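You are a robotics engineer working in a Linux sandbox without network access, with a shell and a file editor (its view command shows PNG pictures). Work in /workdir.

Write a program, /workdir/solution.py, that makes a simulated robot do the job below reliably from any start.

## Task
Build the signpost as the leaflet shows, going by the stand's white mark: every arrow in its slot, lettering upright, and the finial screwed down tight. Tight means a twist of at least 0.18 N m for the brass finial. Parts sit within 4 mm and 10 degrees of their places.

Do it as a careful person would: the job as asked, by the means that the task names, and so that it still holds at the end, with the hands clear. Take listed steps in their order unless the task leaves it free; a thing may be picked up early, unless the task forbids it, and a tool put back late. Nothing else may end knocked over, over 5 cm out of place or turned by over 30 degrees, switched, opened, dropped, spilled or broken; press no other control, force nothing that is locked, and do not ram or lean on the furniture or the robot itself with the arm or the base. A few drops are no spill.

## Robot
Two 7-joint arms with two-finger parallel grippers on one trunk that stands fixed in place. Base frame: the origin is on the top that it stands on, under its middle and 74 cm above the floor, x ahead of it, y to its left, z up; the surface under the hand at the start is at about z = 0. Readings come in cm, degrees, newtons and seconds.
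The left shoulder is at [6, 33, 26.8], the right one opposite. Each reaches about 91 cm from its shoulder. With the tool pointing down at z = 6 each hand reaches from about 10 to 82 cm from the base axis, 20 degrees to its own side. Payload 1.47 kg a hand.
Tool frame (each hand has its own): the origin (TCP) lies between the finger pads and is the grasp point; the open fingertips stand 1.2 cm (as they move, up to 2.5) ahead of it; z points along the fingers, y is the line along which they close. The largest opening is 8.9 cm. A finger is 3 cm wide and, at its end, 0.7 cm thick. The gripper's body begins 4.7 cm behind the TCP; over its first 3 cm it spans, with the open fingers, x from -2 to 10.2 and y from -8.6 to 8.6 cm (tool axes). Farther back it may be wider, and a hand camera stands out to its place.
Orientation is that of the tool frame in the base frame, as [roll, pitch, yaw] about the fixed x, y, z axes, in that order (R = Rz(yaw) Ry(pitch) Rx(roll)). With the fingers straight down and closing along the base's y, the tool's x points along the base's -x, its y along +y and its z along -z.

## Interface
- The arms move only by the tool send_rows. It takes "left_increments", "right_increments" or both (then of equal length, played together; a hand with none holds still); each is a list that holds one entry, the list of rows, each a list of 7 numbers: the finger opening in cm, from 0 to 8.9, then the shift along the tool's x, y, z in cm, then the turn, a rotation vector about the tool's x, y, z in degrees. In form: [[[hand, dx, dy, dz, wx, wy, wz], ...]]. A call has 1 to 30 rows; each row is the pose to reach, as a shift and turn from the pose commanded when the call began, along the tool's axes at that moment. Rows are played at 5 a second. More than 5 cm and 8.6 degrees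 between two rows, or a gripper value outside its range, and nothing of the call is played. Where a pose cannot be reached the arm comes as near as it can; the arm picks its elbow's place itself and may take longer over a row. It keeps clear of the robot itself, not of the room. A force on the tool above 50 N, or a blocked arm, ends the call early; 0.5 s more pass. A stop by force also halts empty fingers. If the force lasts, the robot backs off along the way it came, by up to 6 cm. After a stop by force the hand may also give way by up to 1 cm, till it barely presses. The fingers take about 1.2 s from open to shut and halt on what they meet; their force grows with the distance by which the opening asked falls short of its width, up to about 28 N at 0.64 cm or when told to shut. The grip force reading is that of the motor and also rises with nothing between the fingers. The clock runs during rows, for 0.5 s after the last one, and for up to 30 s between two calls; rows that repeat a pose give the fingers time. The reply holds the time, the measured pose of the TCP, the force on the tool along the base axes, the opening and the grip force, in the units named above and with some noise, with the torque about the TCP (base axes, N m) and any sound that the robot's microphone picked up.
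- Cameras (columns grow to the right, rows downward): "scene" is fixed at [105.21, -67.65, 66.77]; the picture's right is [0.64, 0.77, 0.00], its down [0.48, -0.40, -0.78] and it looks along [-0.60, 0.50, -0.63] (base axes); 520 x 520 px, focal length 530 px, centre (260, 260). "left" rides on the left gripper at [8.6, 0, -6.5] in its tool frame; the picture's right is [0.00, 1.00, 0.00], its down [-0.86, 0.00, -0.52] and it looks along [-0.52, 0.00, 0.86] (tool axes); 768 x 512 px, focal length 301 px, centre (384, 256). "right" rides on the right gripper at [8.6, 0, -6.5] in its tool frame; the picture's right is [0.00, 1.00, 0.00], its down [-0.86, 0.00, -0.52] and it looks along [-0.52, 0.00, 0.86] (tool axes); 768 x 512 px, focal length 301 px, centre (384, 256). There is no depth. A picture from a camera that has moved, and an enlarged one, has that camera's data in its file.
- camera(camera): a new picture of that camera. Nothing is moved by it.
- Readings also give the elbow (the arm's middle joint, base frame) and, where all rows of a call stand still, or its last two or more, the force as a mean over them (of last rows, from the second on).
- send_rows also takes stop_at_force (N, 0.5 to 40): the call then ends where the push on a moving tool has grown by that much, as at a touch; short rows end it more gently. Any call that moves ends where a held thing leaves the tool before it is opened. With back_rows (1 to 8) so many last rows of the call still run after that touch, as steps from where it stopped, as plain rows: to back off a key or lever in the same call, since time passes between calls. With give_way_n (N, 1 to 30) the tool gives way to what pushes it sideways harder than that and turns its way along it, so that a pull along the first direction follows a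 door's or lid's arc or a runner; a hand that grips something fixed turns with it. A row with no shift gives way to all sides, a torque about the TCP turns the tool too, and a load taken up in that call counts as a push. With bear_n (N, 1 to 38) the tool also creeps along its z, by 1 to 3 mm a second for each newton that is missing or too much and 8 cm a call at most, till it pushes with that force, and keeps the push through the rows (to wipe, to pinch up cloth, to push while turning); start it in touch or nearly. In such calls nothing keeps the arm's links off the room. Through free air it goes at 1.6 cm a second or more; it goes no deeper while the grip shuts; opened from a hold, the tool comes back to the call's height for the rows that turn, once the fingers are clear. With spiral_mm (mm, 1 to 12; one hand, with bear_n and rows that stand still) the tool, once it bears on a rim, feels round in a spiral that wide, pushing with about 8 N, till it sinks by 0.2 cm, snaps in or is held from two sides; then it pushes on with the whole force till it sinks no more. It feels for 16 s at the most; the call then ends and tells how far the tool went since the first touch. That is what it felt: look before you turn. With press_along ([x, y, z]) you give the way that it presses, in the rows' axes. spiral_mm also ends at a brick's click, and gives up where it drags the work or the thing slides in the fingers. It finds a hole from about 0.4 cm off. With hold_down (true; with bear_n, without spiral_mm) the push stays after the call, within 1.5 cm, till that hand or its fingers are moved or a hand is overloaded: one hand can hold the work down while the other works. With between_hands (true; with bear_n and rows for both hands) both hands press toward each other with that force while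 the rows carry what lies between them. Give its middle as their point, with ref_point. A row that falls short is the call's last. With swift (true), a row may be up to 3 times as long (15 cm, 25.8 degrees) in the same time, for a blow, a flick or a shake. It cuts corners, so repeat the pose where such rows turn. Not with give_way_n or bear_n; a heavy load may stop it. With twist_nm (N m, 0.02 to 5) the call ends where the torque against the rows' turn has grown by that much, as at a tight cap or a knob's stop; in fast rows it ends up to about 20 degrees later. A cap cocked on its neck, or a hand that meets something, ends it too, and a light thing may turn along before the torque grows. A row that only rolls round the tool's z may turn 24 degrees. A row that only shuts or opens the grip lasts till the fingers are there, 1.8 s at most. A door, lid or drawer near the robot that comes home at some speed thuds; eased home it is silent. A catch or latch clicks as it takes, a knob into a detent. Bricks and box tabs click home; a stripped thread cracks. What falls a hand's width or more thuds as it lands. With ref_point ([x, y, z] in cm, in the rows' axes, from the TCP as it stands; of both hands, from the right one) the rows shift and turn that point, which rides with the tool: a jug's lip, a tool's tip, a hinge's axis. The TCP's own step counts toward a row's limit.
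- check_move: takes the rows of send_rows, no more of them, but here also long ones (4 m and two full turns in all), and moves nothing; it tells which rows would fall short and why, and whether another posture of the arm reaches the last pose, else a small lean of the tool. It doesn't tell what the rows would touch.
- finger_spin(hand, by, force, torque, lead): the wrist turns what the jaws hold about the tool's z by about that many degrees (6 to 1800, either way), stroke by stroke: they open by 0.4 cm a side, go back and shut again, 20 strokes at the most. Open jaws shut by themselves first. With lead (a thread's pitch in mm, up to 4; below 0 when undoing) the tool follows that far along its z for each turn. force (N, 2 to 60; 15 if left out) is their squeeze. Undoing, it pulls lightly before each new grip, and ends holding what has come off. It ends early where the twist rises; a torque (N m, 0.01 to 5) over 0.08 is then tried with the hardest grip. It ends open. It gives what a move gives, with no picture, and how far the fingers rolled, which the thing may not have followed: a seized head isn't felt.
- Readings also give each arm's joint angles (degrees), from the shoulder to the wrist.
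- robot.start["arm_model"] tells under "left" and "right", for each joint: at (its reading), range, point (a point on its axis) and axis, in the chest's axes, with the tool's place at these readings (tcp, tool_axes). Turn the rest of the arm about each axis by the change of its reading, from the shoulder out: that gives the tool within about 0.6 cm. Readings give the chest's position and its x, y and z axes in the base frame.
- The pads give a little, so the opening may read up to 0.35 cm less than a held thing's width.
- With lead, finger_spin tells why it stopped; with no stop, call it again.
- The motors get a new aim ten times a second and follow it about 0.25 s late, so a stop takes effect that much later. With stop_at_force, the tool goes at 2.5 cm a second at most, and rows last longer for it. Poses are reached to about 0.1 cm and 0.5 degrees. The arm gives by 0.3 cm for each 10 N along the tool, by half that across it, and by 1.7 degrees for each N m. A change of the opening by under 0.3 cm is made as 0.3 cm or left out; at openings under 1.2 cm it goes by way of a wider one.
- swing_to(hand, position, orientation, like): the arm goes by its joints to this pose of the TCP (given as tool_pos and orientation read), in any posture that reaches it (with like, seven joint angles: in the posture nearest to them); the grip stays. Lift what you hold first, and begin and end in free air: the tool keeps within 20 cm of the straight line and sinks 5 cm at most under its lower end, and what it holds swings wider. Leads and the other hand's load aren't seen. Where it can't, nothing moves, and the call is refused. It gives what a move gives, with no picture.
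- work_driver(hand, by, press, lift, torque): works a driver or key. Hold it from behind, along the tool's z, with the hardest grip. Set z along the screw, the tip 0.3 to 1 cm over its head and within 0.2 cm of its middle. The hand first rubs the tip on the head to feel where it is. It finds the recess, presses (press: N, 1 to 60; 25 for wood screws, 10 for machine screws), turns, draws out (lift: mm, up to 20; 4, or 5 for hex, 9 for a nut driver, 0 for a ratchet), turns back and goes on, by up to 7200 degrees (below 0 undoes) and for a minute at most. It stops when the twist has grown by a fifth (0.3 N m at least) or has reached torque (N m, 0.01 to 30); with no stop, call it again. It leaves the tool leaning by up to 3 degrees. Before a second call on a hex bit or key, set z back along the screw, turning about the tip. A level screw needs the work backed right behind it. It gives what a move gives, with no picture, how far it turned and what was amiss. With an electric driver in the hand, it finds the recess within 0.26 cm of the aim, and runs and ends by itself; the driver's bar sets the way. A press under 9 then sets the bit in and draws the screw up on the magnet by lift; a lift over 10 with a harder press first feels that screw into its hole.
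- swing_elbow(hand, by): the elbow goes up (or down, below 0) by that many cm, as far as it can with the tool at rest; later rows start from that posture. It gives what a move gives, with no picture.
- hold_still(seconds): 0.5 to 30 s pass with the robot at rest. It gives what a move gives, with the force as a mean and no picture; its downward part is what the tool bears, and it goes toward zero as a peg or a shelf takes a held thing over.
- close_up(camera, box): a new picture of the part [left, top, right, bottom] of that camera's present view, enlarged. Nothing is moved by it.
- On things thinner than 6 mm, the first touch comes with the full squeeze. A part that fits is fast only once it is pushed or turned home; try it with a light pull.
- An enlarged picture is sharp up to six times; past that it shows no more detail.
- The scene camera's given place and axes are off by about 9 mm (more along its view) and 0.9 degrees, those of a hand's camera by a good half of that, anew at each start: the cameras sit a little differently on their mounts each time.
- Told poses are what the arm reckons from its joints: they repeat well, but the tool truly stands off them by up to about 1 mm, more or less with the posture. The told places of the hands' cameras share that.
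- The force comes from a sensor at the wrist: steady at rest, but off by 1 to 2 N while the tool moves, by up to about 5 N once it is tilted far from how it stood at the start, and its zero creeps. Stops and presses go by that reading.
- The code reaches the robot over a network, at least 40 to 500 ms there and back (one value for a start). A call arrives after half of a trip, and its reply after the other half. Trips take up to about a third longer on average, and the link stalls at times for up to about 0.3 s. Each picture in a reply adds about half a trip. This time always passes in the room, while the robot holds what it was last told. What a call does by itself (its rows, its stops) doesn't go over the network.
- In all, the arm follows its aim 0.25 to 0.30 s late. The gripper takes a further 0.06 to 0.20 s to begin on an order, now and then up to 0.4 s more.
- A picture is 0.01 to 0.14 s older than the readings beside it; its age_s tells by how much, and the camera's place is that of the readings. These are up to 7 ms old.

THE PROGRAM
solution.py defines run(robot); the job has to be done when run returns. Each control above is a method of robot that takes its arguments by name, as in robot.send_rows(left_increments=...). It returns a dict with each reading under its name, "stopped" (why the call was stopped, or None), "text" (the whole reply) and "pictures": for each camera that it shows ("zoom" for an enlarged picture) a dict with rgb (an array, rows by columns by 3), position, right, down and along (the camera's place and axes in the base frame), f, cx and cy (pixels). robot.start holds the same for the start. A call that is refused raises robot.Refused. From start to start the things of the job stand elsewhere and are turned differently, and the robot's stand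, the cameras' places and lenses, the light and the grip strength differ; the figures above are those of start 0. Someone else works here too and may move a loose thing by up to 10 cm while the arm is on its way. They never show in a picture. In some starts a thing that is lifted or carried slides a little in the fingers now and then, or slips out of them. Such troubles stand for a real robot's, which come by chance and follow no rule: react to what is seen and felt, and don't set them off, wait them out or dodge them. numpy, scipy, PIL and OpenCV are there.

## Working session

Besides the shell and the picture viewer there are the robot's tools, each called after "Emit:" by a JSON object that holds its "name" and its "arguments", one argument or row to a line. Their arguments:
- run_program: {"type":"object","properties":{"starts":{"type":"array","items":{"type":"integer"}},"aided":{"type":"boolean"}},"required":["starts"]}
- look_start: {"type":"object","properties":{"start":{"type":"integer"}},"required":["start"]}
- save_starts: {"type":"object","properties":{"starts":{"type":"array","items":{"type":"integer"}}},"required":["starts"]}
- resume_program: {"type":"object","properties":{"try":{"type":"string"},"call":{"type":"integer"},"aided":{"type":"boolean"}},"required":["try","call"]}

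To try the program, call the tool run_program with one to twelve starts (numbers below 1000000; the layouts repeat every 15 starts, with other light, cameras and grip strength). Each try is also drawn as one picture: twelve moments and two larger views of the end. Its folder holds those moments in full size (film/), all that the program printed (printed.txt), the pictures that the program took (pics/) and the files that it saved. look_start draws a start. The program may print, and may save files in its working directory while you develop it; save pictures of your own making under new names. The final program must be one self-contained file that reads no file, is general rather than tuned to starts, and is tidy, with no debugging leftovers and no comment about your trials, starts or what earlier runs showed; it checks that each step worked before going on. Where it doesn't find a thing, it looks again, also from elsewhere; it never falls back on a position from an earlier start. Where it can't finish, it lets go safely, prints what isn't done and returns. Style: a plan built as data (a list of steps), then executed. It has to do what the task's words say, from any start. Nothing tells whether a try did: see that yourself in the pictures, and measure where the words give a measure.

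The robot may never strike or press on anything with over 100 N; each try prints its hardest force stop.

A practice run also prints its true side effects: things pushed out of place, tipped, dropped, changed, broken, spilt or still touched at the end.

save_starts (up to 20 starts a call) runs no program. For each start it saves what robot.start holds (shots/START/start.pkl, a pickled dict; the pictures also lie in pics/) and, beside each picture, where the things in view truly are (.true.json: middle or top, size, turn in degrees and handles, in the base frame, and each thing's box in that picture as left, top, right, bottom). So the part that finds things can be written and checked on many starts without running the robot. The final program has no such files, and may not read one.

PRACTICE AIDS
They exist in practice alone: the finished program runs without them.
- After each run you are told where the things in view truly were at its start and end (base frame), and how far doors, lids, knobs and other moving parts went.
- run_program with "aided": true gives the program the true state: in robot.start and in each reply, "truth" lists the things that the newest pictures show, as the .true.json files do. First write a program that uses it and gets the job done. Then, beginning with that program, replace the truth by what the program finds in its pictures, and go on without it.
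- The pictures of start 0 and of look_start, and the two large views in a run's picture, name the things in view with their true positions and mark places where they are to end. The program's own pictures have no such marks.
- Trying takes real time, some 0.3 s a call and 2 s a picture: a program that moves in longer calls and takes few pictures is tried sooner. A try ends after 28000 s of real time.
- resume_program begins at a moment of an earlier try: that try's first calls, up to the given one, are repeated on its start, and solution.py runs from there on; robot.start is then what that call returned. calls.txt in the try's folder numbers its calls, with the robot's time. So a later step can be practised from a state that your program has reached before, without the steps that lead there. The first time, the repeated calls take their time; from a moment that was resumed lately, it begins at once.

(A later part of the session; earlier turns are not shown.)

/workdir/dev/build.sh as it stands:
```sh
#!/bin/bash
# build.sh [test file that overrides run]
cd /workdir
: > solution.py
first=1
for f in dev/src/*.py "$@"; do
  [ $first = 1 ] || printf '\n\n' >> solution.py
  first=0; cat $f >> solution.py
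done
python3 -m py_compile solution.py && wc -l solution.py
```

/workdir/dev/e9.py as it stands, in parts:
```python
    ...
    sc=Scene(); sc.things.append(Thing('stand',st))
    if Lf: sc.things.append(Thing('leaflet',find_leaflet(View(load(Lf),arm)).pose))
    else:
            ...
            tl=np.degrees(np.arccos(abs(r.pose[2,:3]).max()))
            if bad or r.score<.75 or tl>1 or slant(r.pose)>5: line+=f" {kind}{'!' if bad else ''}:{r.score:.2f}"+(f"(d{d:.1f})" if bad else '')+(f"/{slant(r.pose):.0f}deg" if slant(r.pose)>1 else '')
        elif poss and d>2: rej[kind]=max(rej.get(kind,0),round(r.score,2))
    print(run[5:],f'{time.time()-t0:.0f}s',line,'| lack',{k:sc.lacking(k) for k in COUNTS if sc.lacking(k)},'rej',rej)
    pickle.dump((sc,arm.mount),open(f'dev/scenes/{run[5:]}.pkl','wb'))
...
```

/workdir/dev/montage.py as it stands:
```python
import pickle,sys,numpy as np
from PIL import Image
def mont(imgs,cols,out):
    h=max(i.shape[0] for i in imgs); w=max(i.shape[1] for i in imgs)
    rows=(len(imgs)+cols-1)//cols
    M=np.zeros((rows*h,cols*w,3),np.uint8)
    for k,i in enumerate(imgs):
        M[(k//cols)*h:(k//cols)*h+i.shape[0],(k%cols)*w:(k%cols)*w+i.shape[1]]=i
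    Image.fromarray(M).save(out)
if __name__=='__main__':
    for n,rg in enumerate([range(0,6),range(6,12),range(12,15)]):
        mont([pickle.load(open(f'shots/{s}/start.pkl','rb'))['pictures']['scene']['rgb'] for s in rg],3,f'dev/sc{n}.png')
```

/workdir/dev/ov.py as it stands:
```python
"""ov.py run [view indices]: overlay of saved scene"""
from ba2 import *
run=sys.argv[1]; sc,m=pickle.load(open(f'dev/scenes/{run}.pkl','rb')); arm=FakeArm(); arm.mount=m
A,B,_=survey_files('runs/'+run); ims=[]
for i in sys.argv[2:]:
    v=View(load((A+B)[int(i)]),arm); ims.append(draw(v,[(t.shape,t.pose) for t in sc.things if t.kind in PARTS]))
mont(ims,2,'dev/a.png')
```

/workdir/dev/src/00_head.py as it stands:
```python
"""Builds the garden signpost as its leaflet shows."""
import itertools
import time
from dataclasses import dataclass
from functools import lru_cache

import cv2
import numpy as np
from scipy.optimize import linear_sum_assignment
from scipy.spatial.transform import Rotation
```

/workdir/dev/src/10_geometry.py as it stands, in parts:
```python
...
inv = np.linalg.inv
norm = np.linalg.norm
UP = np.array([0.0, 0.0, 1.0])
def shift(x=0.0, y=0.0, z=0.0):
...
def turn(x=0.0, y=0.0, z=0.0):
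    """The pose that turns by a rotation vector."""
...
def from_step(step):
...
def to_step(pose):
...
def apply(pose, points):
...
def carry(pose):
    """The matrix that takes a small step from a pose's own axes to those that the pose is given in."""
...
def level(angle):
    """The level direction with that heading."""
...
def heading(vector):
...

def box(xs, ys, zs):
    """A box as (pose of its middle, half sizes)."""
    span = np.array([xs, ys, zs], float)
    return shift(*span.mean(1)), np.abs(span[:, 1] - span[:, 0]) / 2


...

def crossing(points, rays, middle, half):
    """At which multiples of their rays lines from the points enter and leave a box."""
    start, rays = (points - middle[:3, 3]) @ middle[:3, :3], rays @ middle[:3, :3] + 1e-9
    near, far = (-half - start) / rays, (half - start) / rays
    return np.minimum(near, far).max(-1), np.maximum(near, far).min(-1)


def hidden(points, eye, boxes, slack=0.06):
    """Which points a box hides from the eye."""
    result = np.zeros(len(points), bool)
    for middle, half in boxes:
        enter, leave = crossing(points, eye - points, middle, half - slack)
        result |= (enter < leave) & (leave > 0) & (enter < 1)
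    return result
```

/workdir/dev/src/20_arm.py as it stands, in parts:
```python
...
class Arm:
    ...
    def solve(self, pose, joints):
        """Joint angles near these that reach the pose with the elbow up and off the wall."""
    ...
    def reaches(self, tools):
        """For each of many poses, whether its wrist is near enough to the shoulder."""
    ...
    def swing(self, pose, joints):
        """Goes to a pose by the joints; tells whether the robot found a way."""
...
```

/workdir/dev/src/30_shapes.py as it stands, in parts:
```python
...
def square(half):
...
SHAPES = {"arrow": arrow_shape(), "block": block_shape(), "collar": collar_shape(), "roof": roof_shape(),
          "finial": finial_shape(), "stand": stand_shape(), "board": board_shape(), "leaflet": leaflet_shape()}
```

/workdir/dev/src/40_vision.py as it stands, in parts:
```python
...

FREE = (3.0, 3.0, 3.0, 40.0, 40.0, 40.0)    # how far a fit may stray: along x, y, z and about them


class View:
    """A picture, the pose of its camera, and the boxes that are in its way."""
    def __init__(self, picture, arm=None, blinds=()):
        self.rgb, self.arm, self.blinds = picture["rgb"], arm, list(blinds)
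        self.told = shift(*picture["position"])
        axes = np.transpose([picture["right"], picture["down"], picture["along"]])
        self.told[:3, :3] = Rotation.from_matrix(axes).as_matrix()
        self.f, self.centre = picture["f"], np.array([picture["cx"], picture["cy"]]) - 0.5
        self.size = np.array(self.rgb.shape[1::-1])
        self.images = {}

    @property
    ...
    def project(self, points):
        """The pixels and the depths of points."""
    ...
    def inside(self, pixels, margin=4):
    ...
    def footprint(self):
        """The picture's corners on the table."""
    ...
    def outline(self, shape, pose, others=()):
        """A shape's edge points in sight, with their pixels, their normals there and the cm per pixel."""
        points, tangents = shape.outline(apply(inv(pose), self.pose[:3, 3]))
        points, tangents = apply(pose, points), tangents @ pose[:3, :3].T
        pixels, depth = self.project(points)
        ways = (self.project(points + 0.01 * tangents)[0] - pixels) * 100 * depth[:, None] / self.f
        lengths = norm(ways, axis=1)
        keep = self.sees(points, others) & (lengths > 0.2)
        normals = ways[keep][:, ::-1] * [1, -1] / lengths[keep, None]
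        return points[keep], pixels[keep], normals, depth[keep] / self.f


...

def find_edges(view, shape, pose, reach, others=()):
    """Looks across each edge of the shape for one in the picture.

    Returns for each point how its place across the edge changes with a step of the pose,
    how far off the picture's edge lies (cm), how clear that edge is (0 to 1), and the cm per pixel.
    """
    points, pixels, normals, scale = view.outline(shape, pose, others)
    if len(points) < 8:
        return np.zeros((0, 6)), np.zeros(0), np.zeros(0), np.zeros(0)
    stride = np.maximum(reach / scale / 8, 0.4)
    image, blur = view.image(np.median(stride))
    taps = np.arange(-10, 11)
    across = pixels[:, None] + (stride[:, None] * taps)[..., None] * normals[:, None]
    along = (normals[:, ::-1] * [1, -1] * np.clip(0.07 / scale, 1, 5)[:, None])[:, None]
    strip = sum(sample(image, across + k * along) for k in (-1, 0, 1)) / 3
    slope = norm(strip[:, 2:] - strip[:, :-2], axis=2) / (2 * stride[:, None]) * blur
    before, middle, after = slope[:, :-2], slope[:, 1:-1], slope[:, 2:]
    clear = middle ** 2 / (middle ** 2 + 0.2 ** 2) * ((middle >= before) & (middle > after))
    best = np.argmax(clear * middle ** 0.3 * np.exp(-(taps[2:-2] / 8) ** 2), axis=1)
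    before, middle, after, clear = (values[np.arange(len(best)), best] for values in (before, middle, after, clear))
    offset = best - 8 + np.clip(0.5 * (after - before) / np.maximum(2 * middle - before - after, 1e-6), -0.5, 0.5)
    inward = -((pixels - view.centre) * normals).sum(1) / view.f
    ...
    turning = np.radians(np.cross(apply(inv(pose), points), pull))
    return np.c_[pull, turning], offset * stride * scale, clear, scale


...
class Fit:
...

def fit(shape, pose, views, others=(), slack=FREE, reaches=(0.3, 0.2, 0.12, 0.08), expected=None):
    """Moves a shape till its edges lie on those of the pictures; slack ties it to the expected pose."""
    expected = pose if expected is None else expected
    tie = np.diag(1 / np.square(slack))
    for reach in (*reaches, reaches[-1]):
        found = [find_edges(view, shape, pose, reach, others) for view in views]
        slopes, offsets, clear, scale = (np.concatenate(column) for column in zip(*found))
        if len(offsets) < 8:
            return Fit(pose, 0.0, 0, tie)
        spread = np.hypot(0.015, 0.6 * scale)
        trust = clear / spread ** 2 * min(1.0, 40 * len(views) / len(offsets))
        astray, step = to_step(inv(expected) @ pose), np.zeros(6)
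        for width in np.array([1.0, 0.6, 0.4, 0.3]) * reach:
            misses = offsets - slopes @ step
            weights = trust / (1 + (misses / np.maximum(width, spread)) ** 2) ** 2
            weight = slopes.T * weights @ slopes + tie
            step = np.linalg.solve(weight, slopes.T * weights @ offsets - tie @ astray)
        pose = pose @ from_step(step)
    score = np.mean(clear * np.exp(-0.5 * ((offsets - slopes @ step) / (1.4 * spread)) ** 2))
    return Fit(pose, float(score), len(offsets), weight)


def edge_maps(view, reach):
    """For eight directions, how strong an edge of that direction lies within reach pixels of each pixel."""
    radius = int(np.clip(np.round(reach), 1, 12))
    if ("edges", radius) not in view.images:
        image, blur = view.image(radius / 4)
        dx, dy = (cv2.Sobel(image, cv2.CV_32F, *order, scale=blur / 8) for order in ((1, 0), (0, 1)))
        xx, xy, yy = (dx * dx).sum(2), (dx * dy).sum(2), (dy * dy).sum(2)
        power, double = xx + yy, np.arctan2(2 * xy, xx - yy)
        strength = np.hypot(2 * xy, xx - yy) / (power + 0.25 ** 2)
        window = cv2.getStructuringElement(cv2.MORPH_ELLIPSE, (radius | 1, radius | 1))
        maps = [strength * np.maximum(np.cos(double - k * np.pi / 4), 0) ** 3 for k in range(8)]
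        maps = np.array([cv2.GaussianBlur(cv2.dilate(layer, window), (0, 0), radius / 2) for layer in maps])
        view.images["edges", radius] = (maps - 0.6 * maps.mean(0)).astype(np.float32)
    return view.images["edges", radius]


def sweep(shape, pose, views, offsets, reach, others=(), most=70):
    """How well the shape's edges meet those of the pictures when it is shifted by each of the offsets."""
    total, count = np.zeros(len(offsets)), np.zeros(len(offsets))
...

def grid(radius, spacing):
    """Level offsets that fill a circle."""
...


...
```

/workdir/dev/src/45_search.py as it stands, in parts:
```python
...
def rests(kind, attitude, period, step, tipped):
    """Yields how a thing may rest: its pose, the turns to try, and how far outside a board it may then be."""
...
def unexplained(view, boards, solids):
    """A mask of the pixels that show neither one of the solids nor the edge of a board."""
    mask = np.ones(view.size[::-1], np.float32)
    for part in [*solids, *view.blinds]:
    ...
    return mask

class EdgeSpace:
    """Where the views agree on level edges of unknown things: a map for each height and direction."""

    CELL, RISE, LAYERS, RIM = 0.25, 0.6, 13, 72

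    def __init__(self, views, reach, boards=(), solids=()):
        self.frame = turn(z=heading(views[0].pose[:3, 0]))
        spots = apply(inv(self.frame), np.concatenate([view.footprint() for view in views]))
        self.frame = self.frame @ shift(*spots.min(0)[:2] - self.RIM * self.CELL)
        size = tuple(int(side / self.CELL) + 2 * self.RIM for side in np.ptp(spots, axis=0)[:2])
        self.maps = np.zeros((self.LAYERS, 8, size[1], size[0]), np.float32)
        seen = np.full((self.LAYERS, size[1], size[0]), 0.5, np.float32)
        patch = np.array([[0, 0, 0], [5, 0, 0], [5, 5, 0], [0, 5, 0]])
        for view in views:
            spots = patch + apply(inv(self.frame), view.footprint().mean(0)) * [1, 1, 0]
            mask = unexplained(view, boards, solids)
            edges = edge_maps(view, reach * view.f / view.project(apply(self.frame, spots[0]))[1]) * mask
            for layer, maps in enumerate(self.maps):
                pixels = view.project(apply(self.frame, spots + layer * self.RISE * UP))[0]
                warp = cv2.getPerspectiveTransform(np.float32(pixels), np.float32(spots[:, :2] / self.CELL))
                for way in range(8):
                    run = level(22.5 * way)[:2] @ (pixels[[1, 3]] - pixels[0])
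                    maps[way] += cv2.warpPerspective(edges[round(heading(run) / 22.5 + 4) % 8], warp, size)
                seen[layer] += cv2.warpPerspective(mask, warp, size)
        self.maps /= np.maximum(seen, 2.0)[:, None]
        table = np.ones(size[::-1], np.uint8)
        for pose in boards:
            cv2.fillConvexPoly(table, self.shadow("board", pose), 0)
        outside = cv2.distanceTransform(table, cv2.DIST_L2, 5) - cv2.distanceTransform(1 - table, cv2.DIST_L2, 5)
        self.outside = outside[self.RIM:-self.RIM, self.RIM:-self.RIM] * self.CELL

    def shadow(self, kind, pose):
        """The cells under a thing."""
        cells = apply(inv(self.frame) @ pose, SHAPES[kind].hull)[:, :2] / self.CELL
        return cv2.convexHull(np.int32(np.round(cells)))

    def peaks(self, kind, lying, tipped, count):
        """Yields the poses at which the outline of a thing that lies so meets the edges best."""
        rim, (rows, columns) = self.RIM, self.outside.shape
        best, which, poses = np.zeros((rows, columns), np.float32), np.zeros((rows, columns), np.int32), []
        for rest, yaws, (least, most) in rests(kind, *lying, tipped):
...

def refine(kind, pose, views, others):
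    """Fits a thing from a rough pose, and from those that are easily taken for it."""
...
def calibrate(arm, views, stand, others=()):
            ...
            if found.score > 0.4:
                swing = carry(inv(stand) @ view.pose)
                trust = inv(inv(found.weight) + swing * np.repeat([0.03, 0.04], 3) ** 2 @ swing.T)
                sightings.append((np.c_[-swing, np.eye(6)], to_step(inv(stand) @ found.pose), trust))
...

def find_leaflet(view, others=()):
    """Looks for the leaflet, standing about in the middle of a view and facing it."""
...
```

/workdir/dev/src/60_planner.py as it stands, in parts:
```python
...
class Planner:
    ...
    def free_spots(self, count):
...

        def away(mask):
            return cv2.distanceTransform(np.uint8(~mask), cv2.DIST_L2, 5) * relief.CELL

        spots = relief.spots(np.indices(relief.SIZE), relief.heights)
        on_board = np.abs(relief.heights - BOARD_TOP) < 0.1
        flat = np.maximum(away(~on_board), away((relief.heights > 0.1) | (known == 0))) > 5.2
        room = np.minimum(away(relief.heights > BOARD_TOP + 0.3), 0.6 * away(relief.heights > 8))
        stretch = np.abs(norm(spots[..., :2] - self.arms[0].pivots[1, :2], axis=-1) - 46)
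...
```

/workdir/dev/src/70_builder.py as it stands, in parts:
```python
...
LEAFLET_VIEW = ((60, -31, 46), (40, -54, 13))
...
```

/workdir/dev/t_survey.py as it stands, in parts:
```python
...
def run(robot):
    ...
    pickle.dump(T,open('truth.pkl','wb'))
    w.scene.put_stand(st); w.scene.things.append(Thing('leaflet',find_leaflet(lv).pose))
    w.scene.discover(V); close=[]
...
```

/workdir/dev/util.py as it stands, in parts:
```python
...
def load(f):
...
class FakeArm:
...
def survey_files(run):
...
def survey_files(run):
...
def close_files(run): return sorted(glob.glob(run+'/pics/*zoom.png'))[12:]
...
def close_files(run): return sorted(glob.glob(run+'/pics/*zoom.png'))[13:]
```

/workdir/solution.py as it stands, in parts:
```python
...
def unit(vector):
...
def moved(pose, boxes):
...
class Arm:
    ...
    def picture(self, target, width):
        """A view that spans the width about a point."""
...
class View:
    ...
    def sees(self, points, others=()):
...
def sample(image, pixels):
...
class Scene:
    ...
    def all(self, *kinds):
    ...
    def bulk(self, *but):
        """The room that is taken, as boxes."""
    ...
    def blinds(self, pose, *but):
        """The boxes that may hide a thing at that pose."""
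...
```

View /workdir/dev/a.png

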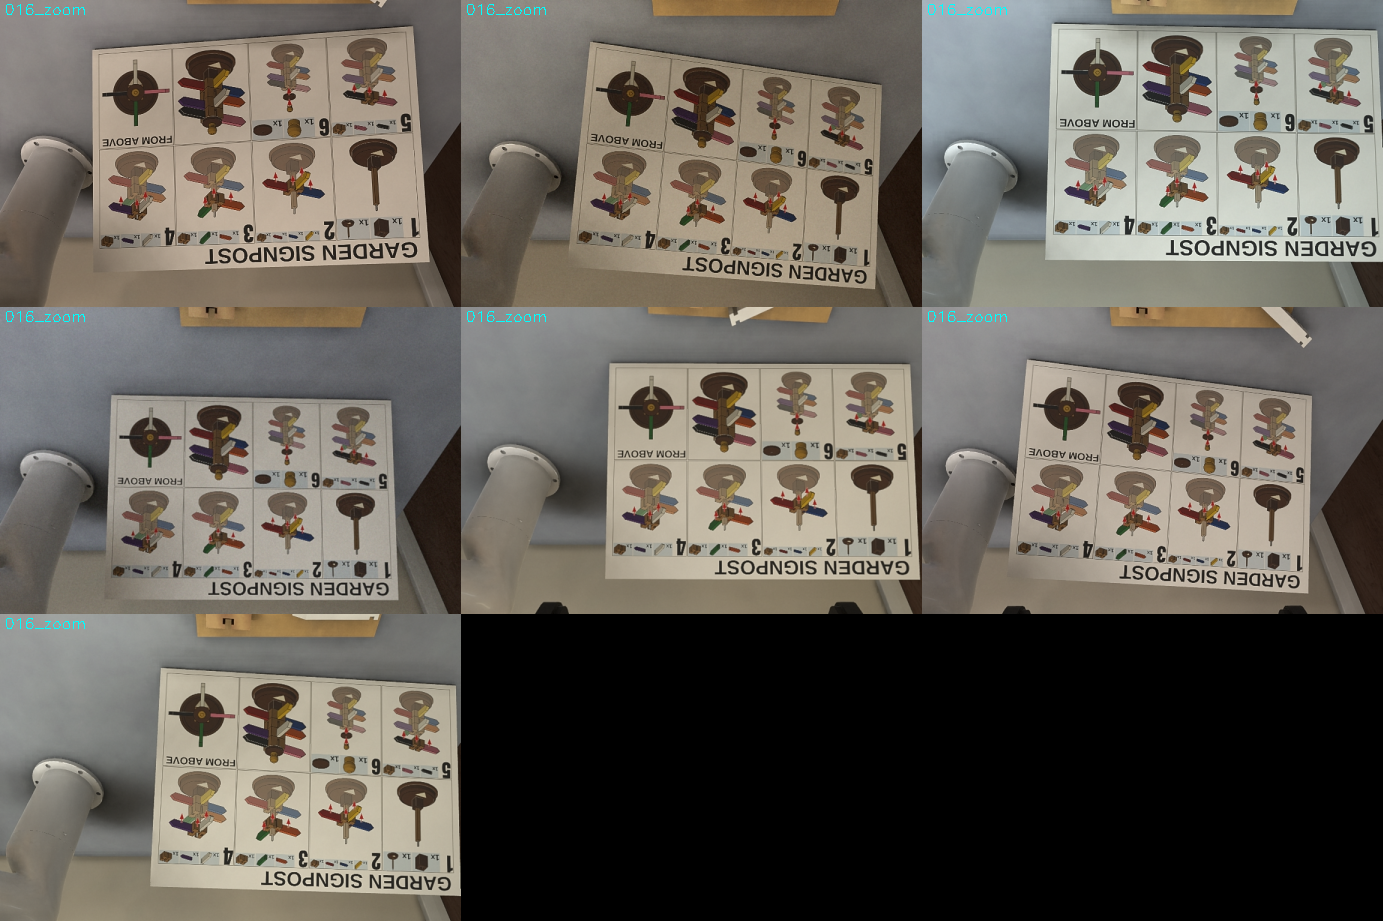

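```bash
cd /workdir && python3 - <<'EOF'
def sub(p,a,b,new):
    s=open(p).read(); i=s.index(a); j=s.index(b,i) if b else len(s); open(p,'w').write(s[:i]+new+s[j:])
def rep(p,a,b):
    s=open(p).read(); assert a in s,a; open(p,'w').write(s.replace(a,b))
G='dev/src/10_geometry.py'; V='dev/src/40_vision.py'; S='dev/src/45_search.py'
sub(G,'def crossing(',None,'''def crossing(points, rays, middle, half):
    """At which multiples of their rays lines from the points enter and leave a box."""
    start, rays = (points - middle[:3, 3]) @ middle[:3, :3], rays @ middle[:3, :3] + 1e-9
    near, far = (-half - start) / rays, (half - start) / rays
    enter, leave = np.minimum(near, far), np.maximum(near, far)
    return (np.maximum(np.maximum(enter[..., 0], enter[..., 1]), enter[..., 2]),
            np.minimum(np.minimum(leave[..., 0], leave[..., 1]), leave[..., 2]))


def hidden(points, eye, boxes, slack=0.06):
    """Which points a box hides from the eye."""
    result = np.zeros(len(points), bool)
    if not len(points) or not boxes:
        return result
    centre = points.mean(0)
    sight, middles = eye - centre, np.array([middle[:3, 3] for middle, _ in boxes]) - centre
    aside = norm(middles - np.clip(middles @ sight / (sight @ sight), 0, 1)[:, None] * sight, axis=1)
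    near = aside < norm(points - centre, axis=1).max() + norm([half for _, half in boxes], axis=1)
    for middle, half in itertools.compress(boxes, near):
        enter, leave = crossing(points, eye - points, middle, half - slack)
        result |= (enter < leave) & (leave > 0) & (enter < 1)
    return result
''')
rep(V,'''        points, tangents = shape.outline(apply(inv(pose), self.pose[:3, 3]))
''','''        if not self.inside(self.project(apply(pose, shape.hull))[0], -60).any():
            return np.zeros((0, 3)), np.zeros((0, 2)), np.zeros((0, 2)), np.zeros(0)
        points, tangents = shape.outline(apply(inv(pose), self.pose[:3, 3]))
''')
sub(V,'def find_edges(','    stride = np.maximum','''def find_edges(view, shape, pose, reach, others, nudge):
    """Looks across each edge of the shape for one in the picture; the nudge (cm) shifts the shape in it.

    Returns for each point how its place across the edge changes with a step of the pose and of the nudge,
    how far off the picture's edge lies (cm), how clear that edge is (0 to 1), and the cm per pixel.
    """
    points, pixels, normals, scale = view.outline(shape, pose, others)
    if len(points) < 8:
        return np.zeros((0, 8)), np.zeros(0), np.zeros(0), np.zeros(0)
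    pixels = pixels + nudge / scale[:, None]
''')
rep(V,'return np.c_[pull, turning], offset','return np.c_[pull, turning, normals], offset')
sub(V,'def fit(','def grid(','''def fit(shape, pose, views, others=(), slack=FREE, reaches=(0.3, 0.2, 0.12, 0.08), expected=None):
    """Moves a shape till its edges lie on those of the pictures; slack ties it to the expected pose."""
    expected = pose if expected is None else expected
    wobbles = [WOBBLE * norm(view.pose[:3, 3] - pose[:3, 3]) for view in views]
    tie, nudges = np.diag(1 / np.square(np.r_[slack, np.repeat(wobbles, 2)])), np.zeros((len(views), 2))
    for reach in (*reaches, reaches[-1]):
        found = [find_edges(view, shape, pose, reach, others, nudge) for view, nudge in zip(views, nudges)]
        slopes, offsets, clear, scale = (np.concatenate(column) for column in zip(*found))
        if len(offsets) < 8:
            return Fit(pose, 0.0, 0, tie[:6, :6])
        slopes = np.c_[slopes[:, :6], block_diag(*(columns[0][:, 6:] for columns in found))]
        spread = np.hypot(0.015, 0.6 * scale)
        trust = clear / spread ** 2 * min(1.0, 40 * len(views) / len(offsets))
        astray, step = np.r_[to_step(inv(expected) @ pose), nudges.ravel()], np.zeros(len(tie))
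        for width in np.array([1.0, 0.6, 0.4, 0.3]) * reach:
            misses = offsets - slopes @ step
            weights = trust / (1 + (misses / np.maximum(width, spread)) ** 2) ** 2
            weight = slopes.T * weights @ slopes + tie
            step = np.linalg.solve(weight, slopes.T * weights @ offsets - tie @ astray)
        pose, nudges = pose @ from_step(step[:6]), nudges + step[6:].reshape(-1, 2)
    score = np.mean(clear * np.exp(-0.5 * ((offsets - slopes @ step) / (1.4 * spread)) ** 2))
    return Fit(pose, float(score), len(offsets), inv(inv(weight)[:6, :6]))


def edge_maps(view, reach):
    """For eight directions, how strong (in %) an edge of that direction lies within reach pixels of each pixel."""
    radius = int(np.clip(np.round(reach), 1, 12))
    if view.edges[0] != radius:
        image, blur = view.image(radius / 4)
        dx, dy = (cv2.Sobel(image, cv2.CV_32F, *order, scale=blur / 8) for order in ((1, 0), (0, 1)))
        xx, xy, yy = (np.einsum("ijk,ijk->ij", *pair) for pair in ((dx, dx), (dx, dy), (dy, dy)))
        strength, double = 100 * np.hypot(2 * xy, xx - yy) / (xx + yy + 0.25 ** 2), np.arctan2(2 * xy, xx - yy)
        window = cv2.getStructuringElement(cv2.MORPH_ELLIPSE, (radius | 1, radius | 1))
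        maps = (np.uint8(strength * cv2.pow(np.maximum(np.cos(double - k * np.pi / 4), 0), 3)) for k in range(8))
        maps = np.int8([cv2.GaussianBlur(cv2.dilate(layer, window), (0, 0), radius / 2) for layer in maps])
        view.edges = radius, maps - np.int8(0.6 * maps.mean(0))
    return view.edges[1]


def sweep(shape, pose, views, offsets, reach, others=(), most=70):
    """How well the shape's edges meet those of the pictures when it is shifted by each of the offsets."""
    total, count = np.zeros(len(offsets)), np.zeros(len(offsets))
    for view in views:
        points, pixels, normals, scale = view.outline(shape, pose, others)
        if len(points) < 12:
            continue
        maps = edge_maps(view, reach * view.f / view.project(pose[:3, 3])[1])
        pick = np.linspace(0, len(points) - 1, min(most, len(points))).astype(int)
        ways = np.round(np.arctan2(normals[pick, 1], normals[pick, 0]) * 8 / np.pi).astype(int) % 8
        spots = view.project(points[pick] + offsets[:, None])[0]
        shown = view.inside(spots, 0)
        spots = np.where(shown[..., None], spots + 0.5, 0).astype(int)
        total += (maps[ways, spots[..., 1], spots[..., 0]] * shown).sum(1)
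        count += shown.sum(1)
    return total / (count + 15)


''')
rep(V,"        self.images = {}\n","        self.images, self.edges = {}, (0, None)\n")
rep(V,"along x, y, z and about them\n","along x, y, z and about them\nWOBBLE = 0.0012                             # by what angle (radians) a camera may look off its told way\n")
rep('dev/src/00_head.py','from scipy.optimize','from scipy.linalg import block_diag\nfrom scipy.optimize')
sub(S,'class EdgeSpace','def refine(','''class EdgeSpace:
    """Where the views agree on level edges of unknown things: a map for each height and direction."""

    RISE, LAYERS = 0.6, 10

    def __init__(self, views, cell, boards=(), solids=()):
        self.cell, self.frame = cell, turn(z=heading(views[0].pose[:3, 0]))
        spots = apply(inv(self.frame), np.concatenate([view.footprint() for view in views]))
        self.frame = self.frame @ shift(*spots.min(0)[:2])
        size = tuple(int(side / cell) for side in np.ptp(spots, axis=0)[:2])
        masks = [unexplained(view, boards, solids) for view in views]
        middles = [view.footprint().mean(0) * [1, 1, 0] for view in views]
        edges = [edge_maps(view, cell * view.f / view.project(middle)[1]) * mask
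                 for view, middle, mask in zip(views, middles, masks)]
        self.maps = np.array([self.layer(k * self.RISE, size, zip(views, middles, masks, edges))
                              for k in range(self.LAYERS)])
        table = np.ones(size[::-1], np.uint8)
        for pose in boards:
            cv2.fillConvexPoly(table, self.shadow("board", pose), 0)
        self.outside = (away(table == 0) - away(table == 1)) * cell

    def layer(self, height, size, pictures):
        maps, seen = np.zeros((8, *size[::-1]), np.float32), 0.5
        for view, middle, mask, edges in pictures:
            spots = apply(inv(self.frame), middle) + [[0, 0, height], [5, 0, height], [5, 5, height], [0, 5, height]]
            pixels = view.project(apply(self.frame, spots))[0]
            warp = cv2.getPerspectiveTransform(np.float32(pixels), np.float32(spots[:, :2] / self.cell))
            for way in range(8):
                run = level(22.5 * way)[:2] @ (pixels[[1, 3]] - pixels[0])
                maps[way] += cv2.warpPerspective(np.int16(edges[round(heading(run) / 22.5 + 4) % 8]), warp, size)
            seen = seen + cv2.warpPerspective(np.uint8(mask), warp, size)
        return np.int16(maps / np.maximum(seen, 2.0))

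    def shadow(self, kind, pose):
        """The cells under a thing."""
        cells = apply(inv(self.frame) @ pose, SHAPES[kind].hull)[:, :2] / self.cell
        return cv2.convexHull(np.int32(np.round(cells)))

    def peaks(self, kind, lying, tipped, count):
        """Yields the poses at which the outline of a thing that lies so meets the edges best."""
        best, which, poses = np.zeros(self.outside.shape, np.int16), np.zeros(self.outside.shape, np.int16), []
        for rest, yaws, (least, most) in rests(kind, *lying, tipped):
            points, tangents = SHAPES[kind].outline(apply(inv(rest), 300 * UP))
            points, tangents = apply(rest, points), tangents @ rest[:3, :3].T
            keep = np.flatnonzero((abs(tangents[:, 2]) < 0.8) & (points[:, 2] < (self.LAYERS - 0.5) * self.RISE))
            keep = keep[np.linspace(0, len(keep) - 1, 64).astype(int)]
            rim = int(norm(points[keep, :2], axis=1).max() / self.cell) + 2
            allowed = ((self.outside >= least) & (self.outside <= most))[rim:-rim, rim:-rim]
            left, top, columns, rows = cv2.boundingRect(np.uint8(allowed))
            allowed = allowed[top:top + rows, left:left + columns]
            window = np.s_[top + rim:top + rim + rows, left + rim:left + rim + columns]
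            for yaw in yaws:
                cells = np.round(apply(turn(z=yaw), points[keep]) / [self.cell, self.cell, self.RISE]).astype(int)
                ways = np.round((heading(tangents[keep].T) + yaw) / 22.5).astype(int) % 8
                score = np.zeros(allowed.shape, np.int16)
                for (x, y, layer), way in zip((cells + [left + rim, top + rim, 0]).tolist(), ways.tolist()):
                    score += self.maps[layer, way, y:y + rows, x:x + columns]
                better = (score > best[window]) & allowed
                best[window][better], which[window][better] = score[better], len(poses)
                poses.append(turn(z=yaw) @ rest)
        for _ in range(count):
            y, x = np.unravel_index(np.argmax(best), best.shape)
            if best[y, x] < 64 * 12:
                return
            pose = self.frame @ shift(x * self.cell, y * self.cell) @ poses[which[y, x]]
            yield pose
            cv2.fillConvexPoly(best, self.shadow(kind, pose), 0)


''')
rep(S,"mask = np.ones(view.size[::-1], np.float32)","mask = np.ones(view.size[::-1], np.int8)")
rep(G,'def box(xs','''def away(mask):
    """How many cells each cell of a map lies from the nearest one of the mask."""
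    return cv2.distanceTransform(np.uint8(~mask), cv2.DIST_L2, 5)


def box(xs''')
sub(S,'def find_leaflet(',None,'''def find_leaflet(views, near):
    """Looks for the leaflet about a place; the first view faces it."""
    shape, offsets, rough = SHAPES["leaflet"], grid(26, 0.9), []
    for yaw in heading(views[0].pose[:3, 3] - near) + np.arange(-36, 37, 3):
        pose = shift(*near[:2]) @ turn(z=yaw)
        scores = sweep(shape, pose, views[:1], offsets, 1.0, most=140)
        for _ in range(2):
            best = offsets[np.argmax(scores)]
            rough.append((scores.max(), shift(*best) @ pose))
            scores[norm(offsets - best, axis=1) < 3] = -np.inf
    rough.sort(key=lambda entry: -entry[0])
    fits = [fit(shape, pose, views, slack=(2, 2, 0.1, 0.1, 0.1, 3), reaches=(1.2, 0.8, 0.5, 0.3))
            for _, pose in rough[:8]]
    return max(fits, key=lambda found: found.score)
''')
rep(S,'''                swing = carry(inv(stand) @ view.pose)
                trust = inv(inv(found.weight) + swing * np.repeat([0.03, 0.04], 3) ** 2 @ swing.T)''','''                swing = carry(inv(stand) @ view.pose)
                trust = inv(inv(found.weight) + swing * np.repeat([0.03, 0.04], 3) ** 2 @ swing.T)''')
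P='dev/src/60_planner.py'
rep(P,'''
        def away(mask):
            return cv2.distanceTransform(np.uint8(~mask), cv2.DIST_L2, 5) * relief.CELL

''','')
rep(P,"away((relief.heights > 0.1) | (known == 0))) > 5.2","away((relief.heights > 0.1) | (known == 0))) * relief.CELL > 5.2")
rep(P,"0.6 * away(relief.heights > 8))","0.6 * away(relief.heights > 8)) * relief.CELL")
rep('dev/e9.py',"find_leaflet(View(load(Lf),arm)).pose","(lf:=find_leaflet([View(load(Lf),arm)]+sv,np.array([40,-54,0]))).pose")
rep('dev/e9.py',"print(run[5:],","print(run[5:],'leaf',lf.pose[:2,3].round(1),round(lf.score,2),")
rep('dev/e9.py',"r.score<.75","r.score<.72")
rep('dev/t_survey.py',"find_leaflet(lv)","find_leaflet([lv]+V,np.array(LEAFLET_VIEW[1]))")
EOF
cat > dev/det.sh <<'EOF'
cd /workdir; export OMP_NUM_THREADS=1 OPENBLAS_NUM_THREADS=1
L=(${@:-runs/014_start?}); n=${#L[@]}; h=$(( (n+1)/2 ))
(python3 dev/e9.py ${L[@]:0:$h} > /tmp/a.txt 2>&1 & python3 dev/e9.py ${L[@]:$h} > /tmp/b.txt 2>&1; wait); cat /tmp/a.txt /tmp/b.txt
EOF
dev/build.sh && bash dev/det.sh
```

```text
1421 solution.py
014_start0 leaf [ 37.3 -50.9] 0.78 12s  arrow:0.83/90deg finial!:0.83(d99.0)/84deg arrow!:0.66(d0.3) arrow!:0.60(d0.4) | lack {'collar': 1} rej {'arrow': 0.36, 'collar': 0.35}
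014_start1 leaf [ 37.6 -53.6] 0.77 8s  | lack {'collar': 1} rej {'collar': 0.27}
014_start2 leaf [ 44.  -56.1] 0.73 13s  arrow:0.86/90deg block:0.84/27deg finial!:0.70(d99.0)/81deg arrow!:0.64(d0.4) | lack {'collar': 1} rej {'block': 0.4, 'arrow': 0.38, 'collar': 0.28}
014_start3 leaf [ 39.3 -50.1] 0.75 9s  arrow:0.83/90deg finial:0.81/84deg | lack {'collar': 1} rej {'collar': 0.29}
MB 330
014_start4 leaf [ 34.9 -52.8] 0.8 10s  arrow!:0.71(d0.5) finial!:0.87(d99.0)/82deg arrow!:0.63(d0.4) | lack {'collar': 1} rej {'collar': 0.4, 'arrow': 0.36}
014_start5 leaf [ 35.6 -54. ] 0.71 10s  | lack {'collar': 1, 'finial': 1} rej {'finial': 0.51, 'collar': 0.31}
014_start6 leaf [ 32.1 -49.5] 0.73 12s  finial!:0.72(d99.0) | lack {'arrow': 1, 'collar': 1} rej {'collar': 0.35, 'arrow': 0.41}
014_start7 leaf [ 34.2 -56.4] 0.77 9s  arrow:0.86/90deg finial!:0.84(d99.0)/83deg | lack {'collar': 1} rej {'collar': 0.23}
MB 324
```

```bash
cd /workdir && sed -i 's/RISE, LAYERS = 0.6, 10/RISE, LAYERS = 0.6, 12/' dev/src/45_search.py && python3 - <<'EOF'
s=open('/workdir/dev/e9.py').read()
s=s.replace('''(f"(d{d:.1f})" if bad else '')''','''(f"(d{(r.pose[:3,3]-t['centre']).round(1) if d<9 else ''} {(heading(r.pose[:3,0])-t['yaw']+180)%360-180 if d<9 else 0:.0f})" if bad else '')''')
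open('/workdir/dev/e9.py','w').write(s)
EOF
dev/build.sh && bash dev/det.sh && python3 dev/ov.py 014_start5 0 5 && cp dev/a.png dev/b.png && python3 dev/ov.py 014_start6 0 5 && python3 -c "
from PIL import Image; import numpy as np
Image.fromarray(np.r_[np.array(Image.open('dev/b.png')),np.array(Image.open('dev/a.png'))]).save('dev/a.png')"
```

```text
1421 solution.py
014_start0 leaf [ 37.3 -50.9] 0.78 13s  arrow:0.83/90deg finial!:0.83(d 0)/84deg arrow!:0.66(d[ 0.1 -0.3 -0. ] -0) arrow!:0.60(d[ 0.2 -0.3  0. ] 0) | lack {} rej {'arrow': 0.36}
014_start1 leaf [ 37.6 -53.6] 0.77 7s  | lack {} rej {}
014_start2 leaf [ 44.  -56.1] 0.73 13s  arrow:0.86/90deg block:0.84/27deg finial!:0.70(d 0)/81deg arrow!:0.64(d[ 0.1  0.3 -0. ] -0) | lack {} rej {'block': 0.4, 'arrow': 0.38}
014_start3 leaf [ 39.3 -50.1] 0.75 7s  arrow:0.83/90deg finial:0.81/84deg | lack {} rej {}
MB 339
014_start4 leaf [ 34.9 -52.8] 0.8 10s  arrow!:0.71(d[-0.4  0.3 -0. ] 1) finial!:0.87(d 0)/82deg arrow!:0.63(d[ 0.2 -0.3  0. ] 1) | lack {} rej {'arrow': 0.36}
014_start5 leaf [ 35.6 -54. ] 0.71 10s  | lack {'finial': 1} rej {'finial': 0.51}
014_start6 leaf [ 32.1 -49.5] 0.73 12s  finial!:0.72(d 0) | lack {'arrow': 1} rej {'arrow': 0.41}
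014_start7 leaf [ 34.2 -56.4] 0.77 7s  arrow:0.86/90deg finial!:0.84(d 0)/83deg | lack {} rej {}
MB 338
```

View /workdir/dev/a.png

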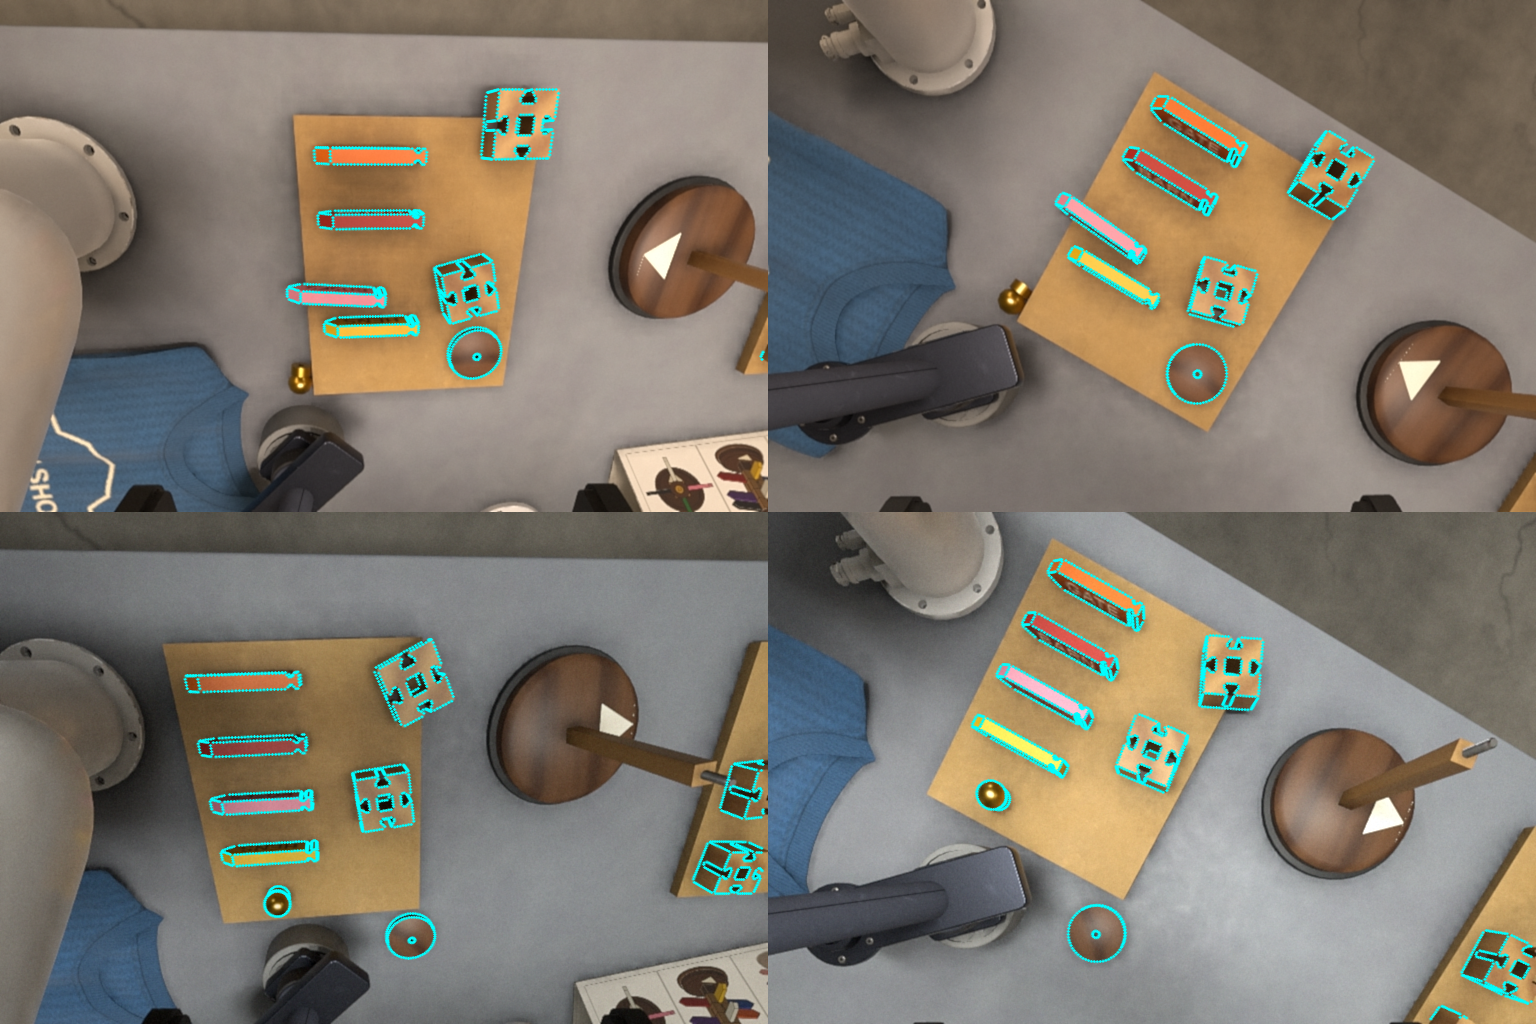

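```bash
cd /workdir && cat > dev/src/48_lettering.py <<'EOF'
# ---------------------------------------------------------------- telling the arrows apart

# Each arrow's word, and its paint as the logarithms of its red, green and blue over those of a board.
ARROWS = {
    "yellow": ("HENS", (0.2, 0.3, -0.2)), "blue": ("POND", (-1.0, -0.3, 0.7)), "red": ("BARN", (0.0, -0.9, -0.4)),
    "orange": ("GATE", (0.2, -0.1, -0.4)), "green": ("WOODS", (-0.8, 0.0, 0.0)), "white": ("HOME", (0.2, 0.4, 0.9)),
    "purple": ("HERBS", (-0.4, -0.7, 0.6)), "pink": ("ROSES", (0.2, 0.0, 0.6)), "black": ("BEES", (-1.0, -0.8, -0.2)),
}


def paint(thing_pose, half, views, others):
    """The logarithms of the usual colour of the face that looks up, of a box at that pose."""
    axis = np.argmax(np.abs(thing_pose[2, :3]))
    spots = np.stack(np.meshgrid(*[np.linspace(-0.65, 0.65, 7)] * 3), -1).reshape(-1, 3)
    spots[:, axis] = np.sign(thing_pose[2, axis])
    spots = apply(thing_pose, np.unique(spots, axis=0) * half)
    colours = [sample(view.rgb, view.project(spots)[0][None])[0][view.sees(spots, others)] for view in views]
    return np.log(np.median(np.concatenate(colours), axis=0) + 8)


def ink(picture):
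    """The lettering in a picture of a plain face, cut to its extent and brought to a standard size and contrast."""
    rim = np.median(np.r_[picture[:3], picture[-3:]], axis=(0, 1))
    darkness = cv2.GaussianBlur(np.float32((picture - rim).sum(2)), (0, 0), 1)
    darkness *= np.sign(darkness.mean())
    marked = darkness > 0.45 * np.percentile(darkness, 97)
    rows, columns = (np.flatnonzero(marked.mean(axis) > 0.06) for axis in (1, 0))
    if len(rows) < 5 or len(columns) < 20:
        return np.zeros((20, 80))
    word = cv2.resize(darkness[rows[0]:rows[-1] + 1, columns[0]:columns[-1] + 1], (80, 20), interpolation=cv2.INTER_AREA)
    word = cv2.GaussianBlur(word, (0, 0), 1.3)
    return unit(word - word.mean())


@lru_cache(maxsize=None)
def printed(word):
    sheet = np.zeros((60, 220, 3), np.uint8)
    return ink(cv2.putText(sheet, word, (15, 45), cv2.FONT_HERSHEY_SIMPLEX, 1.4, (255, 255, 255), 5).astype(float))


def face_picture(pose, view, others):
    """An arrow's lettered face as it would look from straight ahead, or None if the view shows it poorly."""
    sight = apply(inv(pose), view.pose[:3, 3])
    side = np.sign(sight[1])
    along, up = np.meshgrid(-0.1 - side * np.linspace(-3.4, 3.4, 136), np.linspace(1.0, -1.0, 40))
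    spots = apply(pose, np.stack([along, 0 * up + 0.6 * side, up], -1))
    if view.f * abs(sight[1]) / (sight @ sight) < 7 or not view.sees(spots[::4, ::8].reshape(-1, 3), others).all():
        return None
    return sample(view.rgb, view.project(spots)[0]).astype(float)


def uprightness(word, pose, views, others):
    """How much better an arrow's faces show the word the right way up than upside down."""
    pictures = [face_picture(pose, view, others) for view in views]
    marks = [ink(picture) for picture in pictures if picture is not None]
    return sum(np.sum((mark - mark[::-1, ::-1]) * printed(word)) for mark in marks)
EOF
dev/build.sh; cat > /tmp/q.py <<'EOF'
import sys; sys.path.insert(0,'/workdir/dev'); sys.path.insert(0,'/workdir')
from util import *
import solution
from solution import *
np.set_printoptions(suppress=True,linewidth=200,precision=2)
rows=[]; P={k:[] for k in ARROWS}
for s in range(8):
    run=f'014_start{s}'; A,B,_=survey_files('runs/'+run); arm=FakeArm()
    sc,arm.mount=pickle.load(open(f'dev/scenes/{run}.pkl','rb'))
    V=[View(load(f),arm) for f in A]; C=[View(load(f),arm) for f in close_files('runs/'+run)]
    ref=np.mean([paint(*moved(b.pose,b.shape.bulk)[0],V,sc.bulk(b)) for b in sc.all('board')],0)
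    ar=sc.all('arrow'); col=np.array([paint(a.pose,(4.7,.6,1.3),V,sc.blinds(a.pose,a))-ref for a in ar])
    D=norm(col[:,None]-np.array([v[1] for v in ARROWS.values()]),axis=2); I,J=linear_sum_assignment(D); line=''
    for i,j in zip(I,J):
        k=list(ARROWS)[j]; P[k].append(col[i]); a=ar[i]; o=sc.blinds(a.pose,a)
        if C:
            pose=fit(a.shape,a.pose,V+C,o).pose
            line+=f' {k}'+str([round(float(uprightness(ARROWS[k][0],pose,[v],o)),2) for v in V+C if face_picture(pose,v,o) is not None])
            pics=[p for v in C for p in [face_picture(pose,v,o)] if p is not None]
            if pics: rows.append(np.r_[np.uint8(pics[0]),np.uint8(cv2.resize(np.clip(ink(pics[0])*2500+100,0,255),(136,40))[...,None].repeat(3,2))])
    print(s,ref,line)
for k,v in P.items(): print(k,np.mean(v,0),np.std(v,0),np.abs(v-np.mean(v,0)).max(0))
rows+=[np.r_[np.zeros((40,136,3),np.uint8),np.uint8(cv2.resize(np.clip(printed(w)*2500+100,0,255),(136,40))[...,None].repeat(3,2))] for w,_ in ARROWS.values()]
mont(rows,9,'dev/a.png')
EOF
python3 /tmp/q.py
```

```text
1479 solution.py
0 [5.13 4.86 4.4 ]  yellow[0.88] green[0.83, 0.8, 0.94, 0.82, 0.84] black[0.54, 0.55, 0.55] blue[0.94, 0.97] white[0.96, 0.95, 0.95] orange[0.84, 0.85, 0.84] purple[0.81, 0.82, 0.82, 0.81] pink[0.72, 0.72] red[0.71, 0.74, 0.73]
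1 [4.98 4.71 4.22] 
2 [5.09 4.83 4.33]  yellow[0.9] purple[0.82] pink[0.72] blue[0.94, 0.92] red[0.74] green[0.84, 0.96] black[0.54, 0.47, 0.53] white[0.98, 0.95, 0.93, 0.94, 0.94] orange[]
3 [4.87 4.66 4.24]  yellow[0.87] orange[] blue[0.94] pink[0.67] red[0.67, 0.73] white[0.94] green[0.87, 0.88] black[0.56, 0.48, 0.56] purple[0.83, 0.88, 0.81]
4 [5.   4.75 4.26] 
5 [5.16 4.86 4.38]  orange[0.86] blue[0.95] yellow[0.88, 0.77, 0.83] pink[0.74, 0.62, 0.75] white[0.94] green[0.82, 0.79] red[0.69, 0.73, 0.72] black[0.56, 0.53, 0.45] purple[0.79]
6 [5.15 4.95 4.55]  yellow[0.87, 0.88] purple[0.82, 0.84, 0.79] green[0.91] orange[0.84, 0.84, 0.85] pink[0.35, 0.07, 0.39, -0.07, 0.32] red[0.73, 0.69, 0.71, 0.71, 0.72, 0.7] blue[0.93, 0.96] black[0.54, 0.55]
7 [5.11 4.88 4.41] 
yellow [ 0.41  0.47 -0.16] [0.03 0.02 0.04] [0.05 0.04 0.09]
blue [-0.92 -0.33  0.58] [0.03 0.02 0.03] [0.05 0.04 0.08]
red [ 0.17 -0.47 -0.15] [0.04 0.05 0.05] [0.11 0.09 0.08]
orange [ 0.38  0.01 -0.2 ] [0.05 0.04 0.03] [0.08 0.08 0.03]
green [-0.78 -0.04 -0.19] [0.03 0.02 0.03] [0.04 0.03 0.06]
white [0.32 0.51 0.86] [0.04 0.04 0.04] [0.06 0.07 0.06]
purple [-0.4  -0.52  0.45] [0.04 0.05 0.05] [0.07 0.09 0.08]
pink [0.4  0.22 0.73] [0.02 0.02 0.02] [0.04 0.03 0.02]
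black [-0.93 -0.74 -0.36] [0.04 0.04 0.04] [0.08 0.07 0.08]
```

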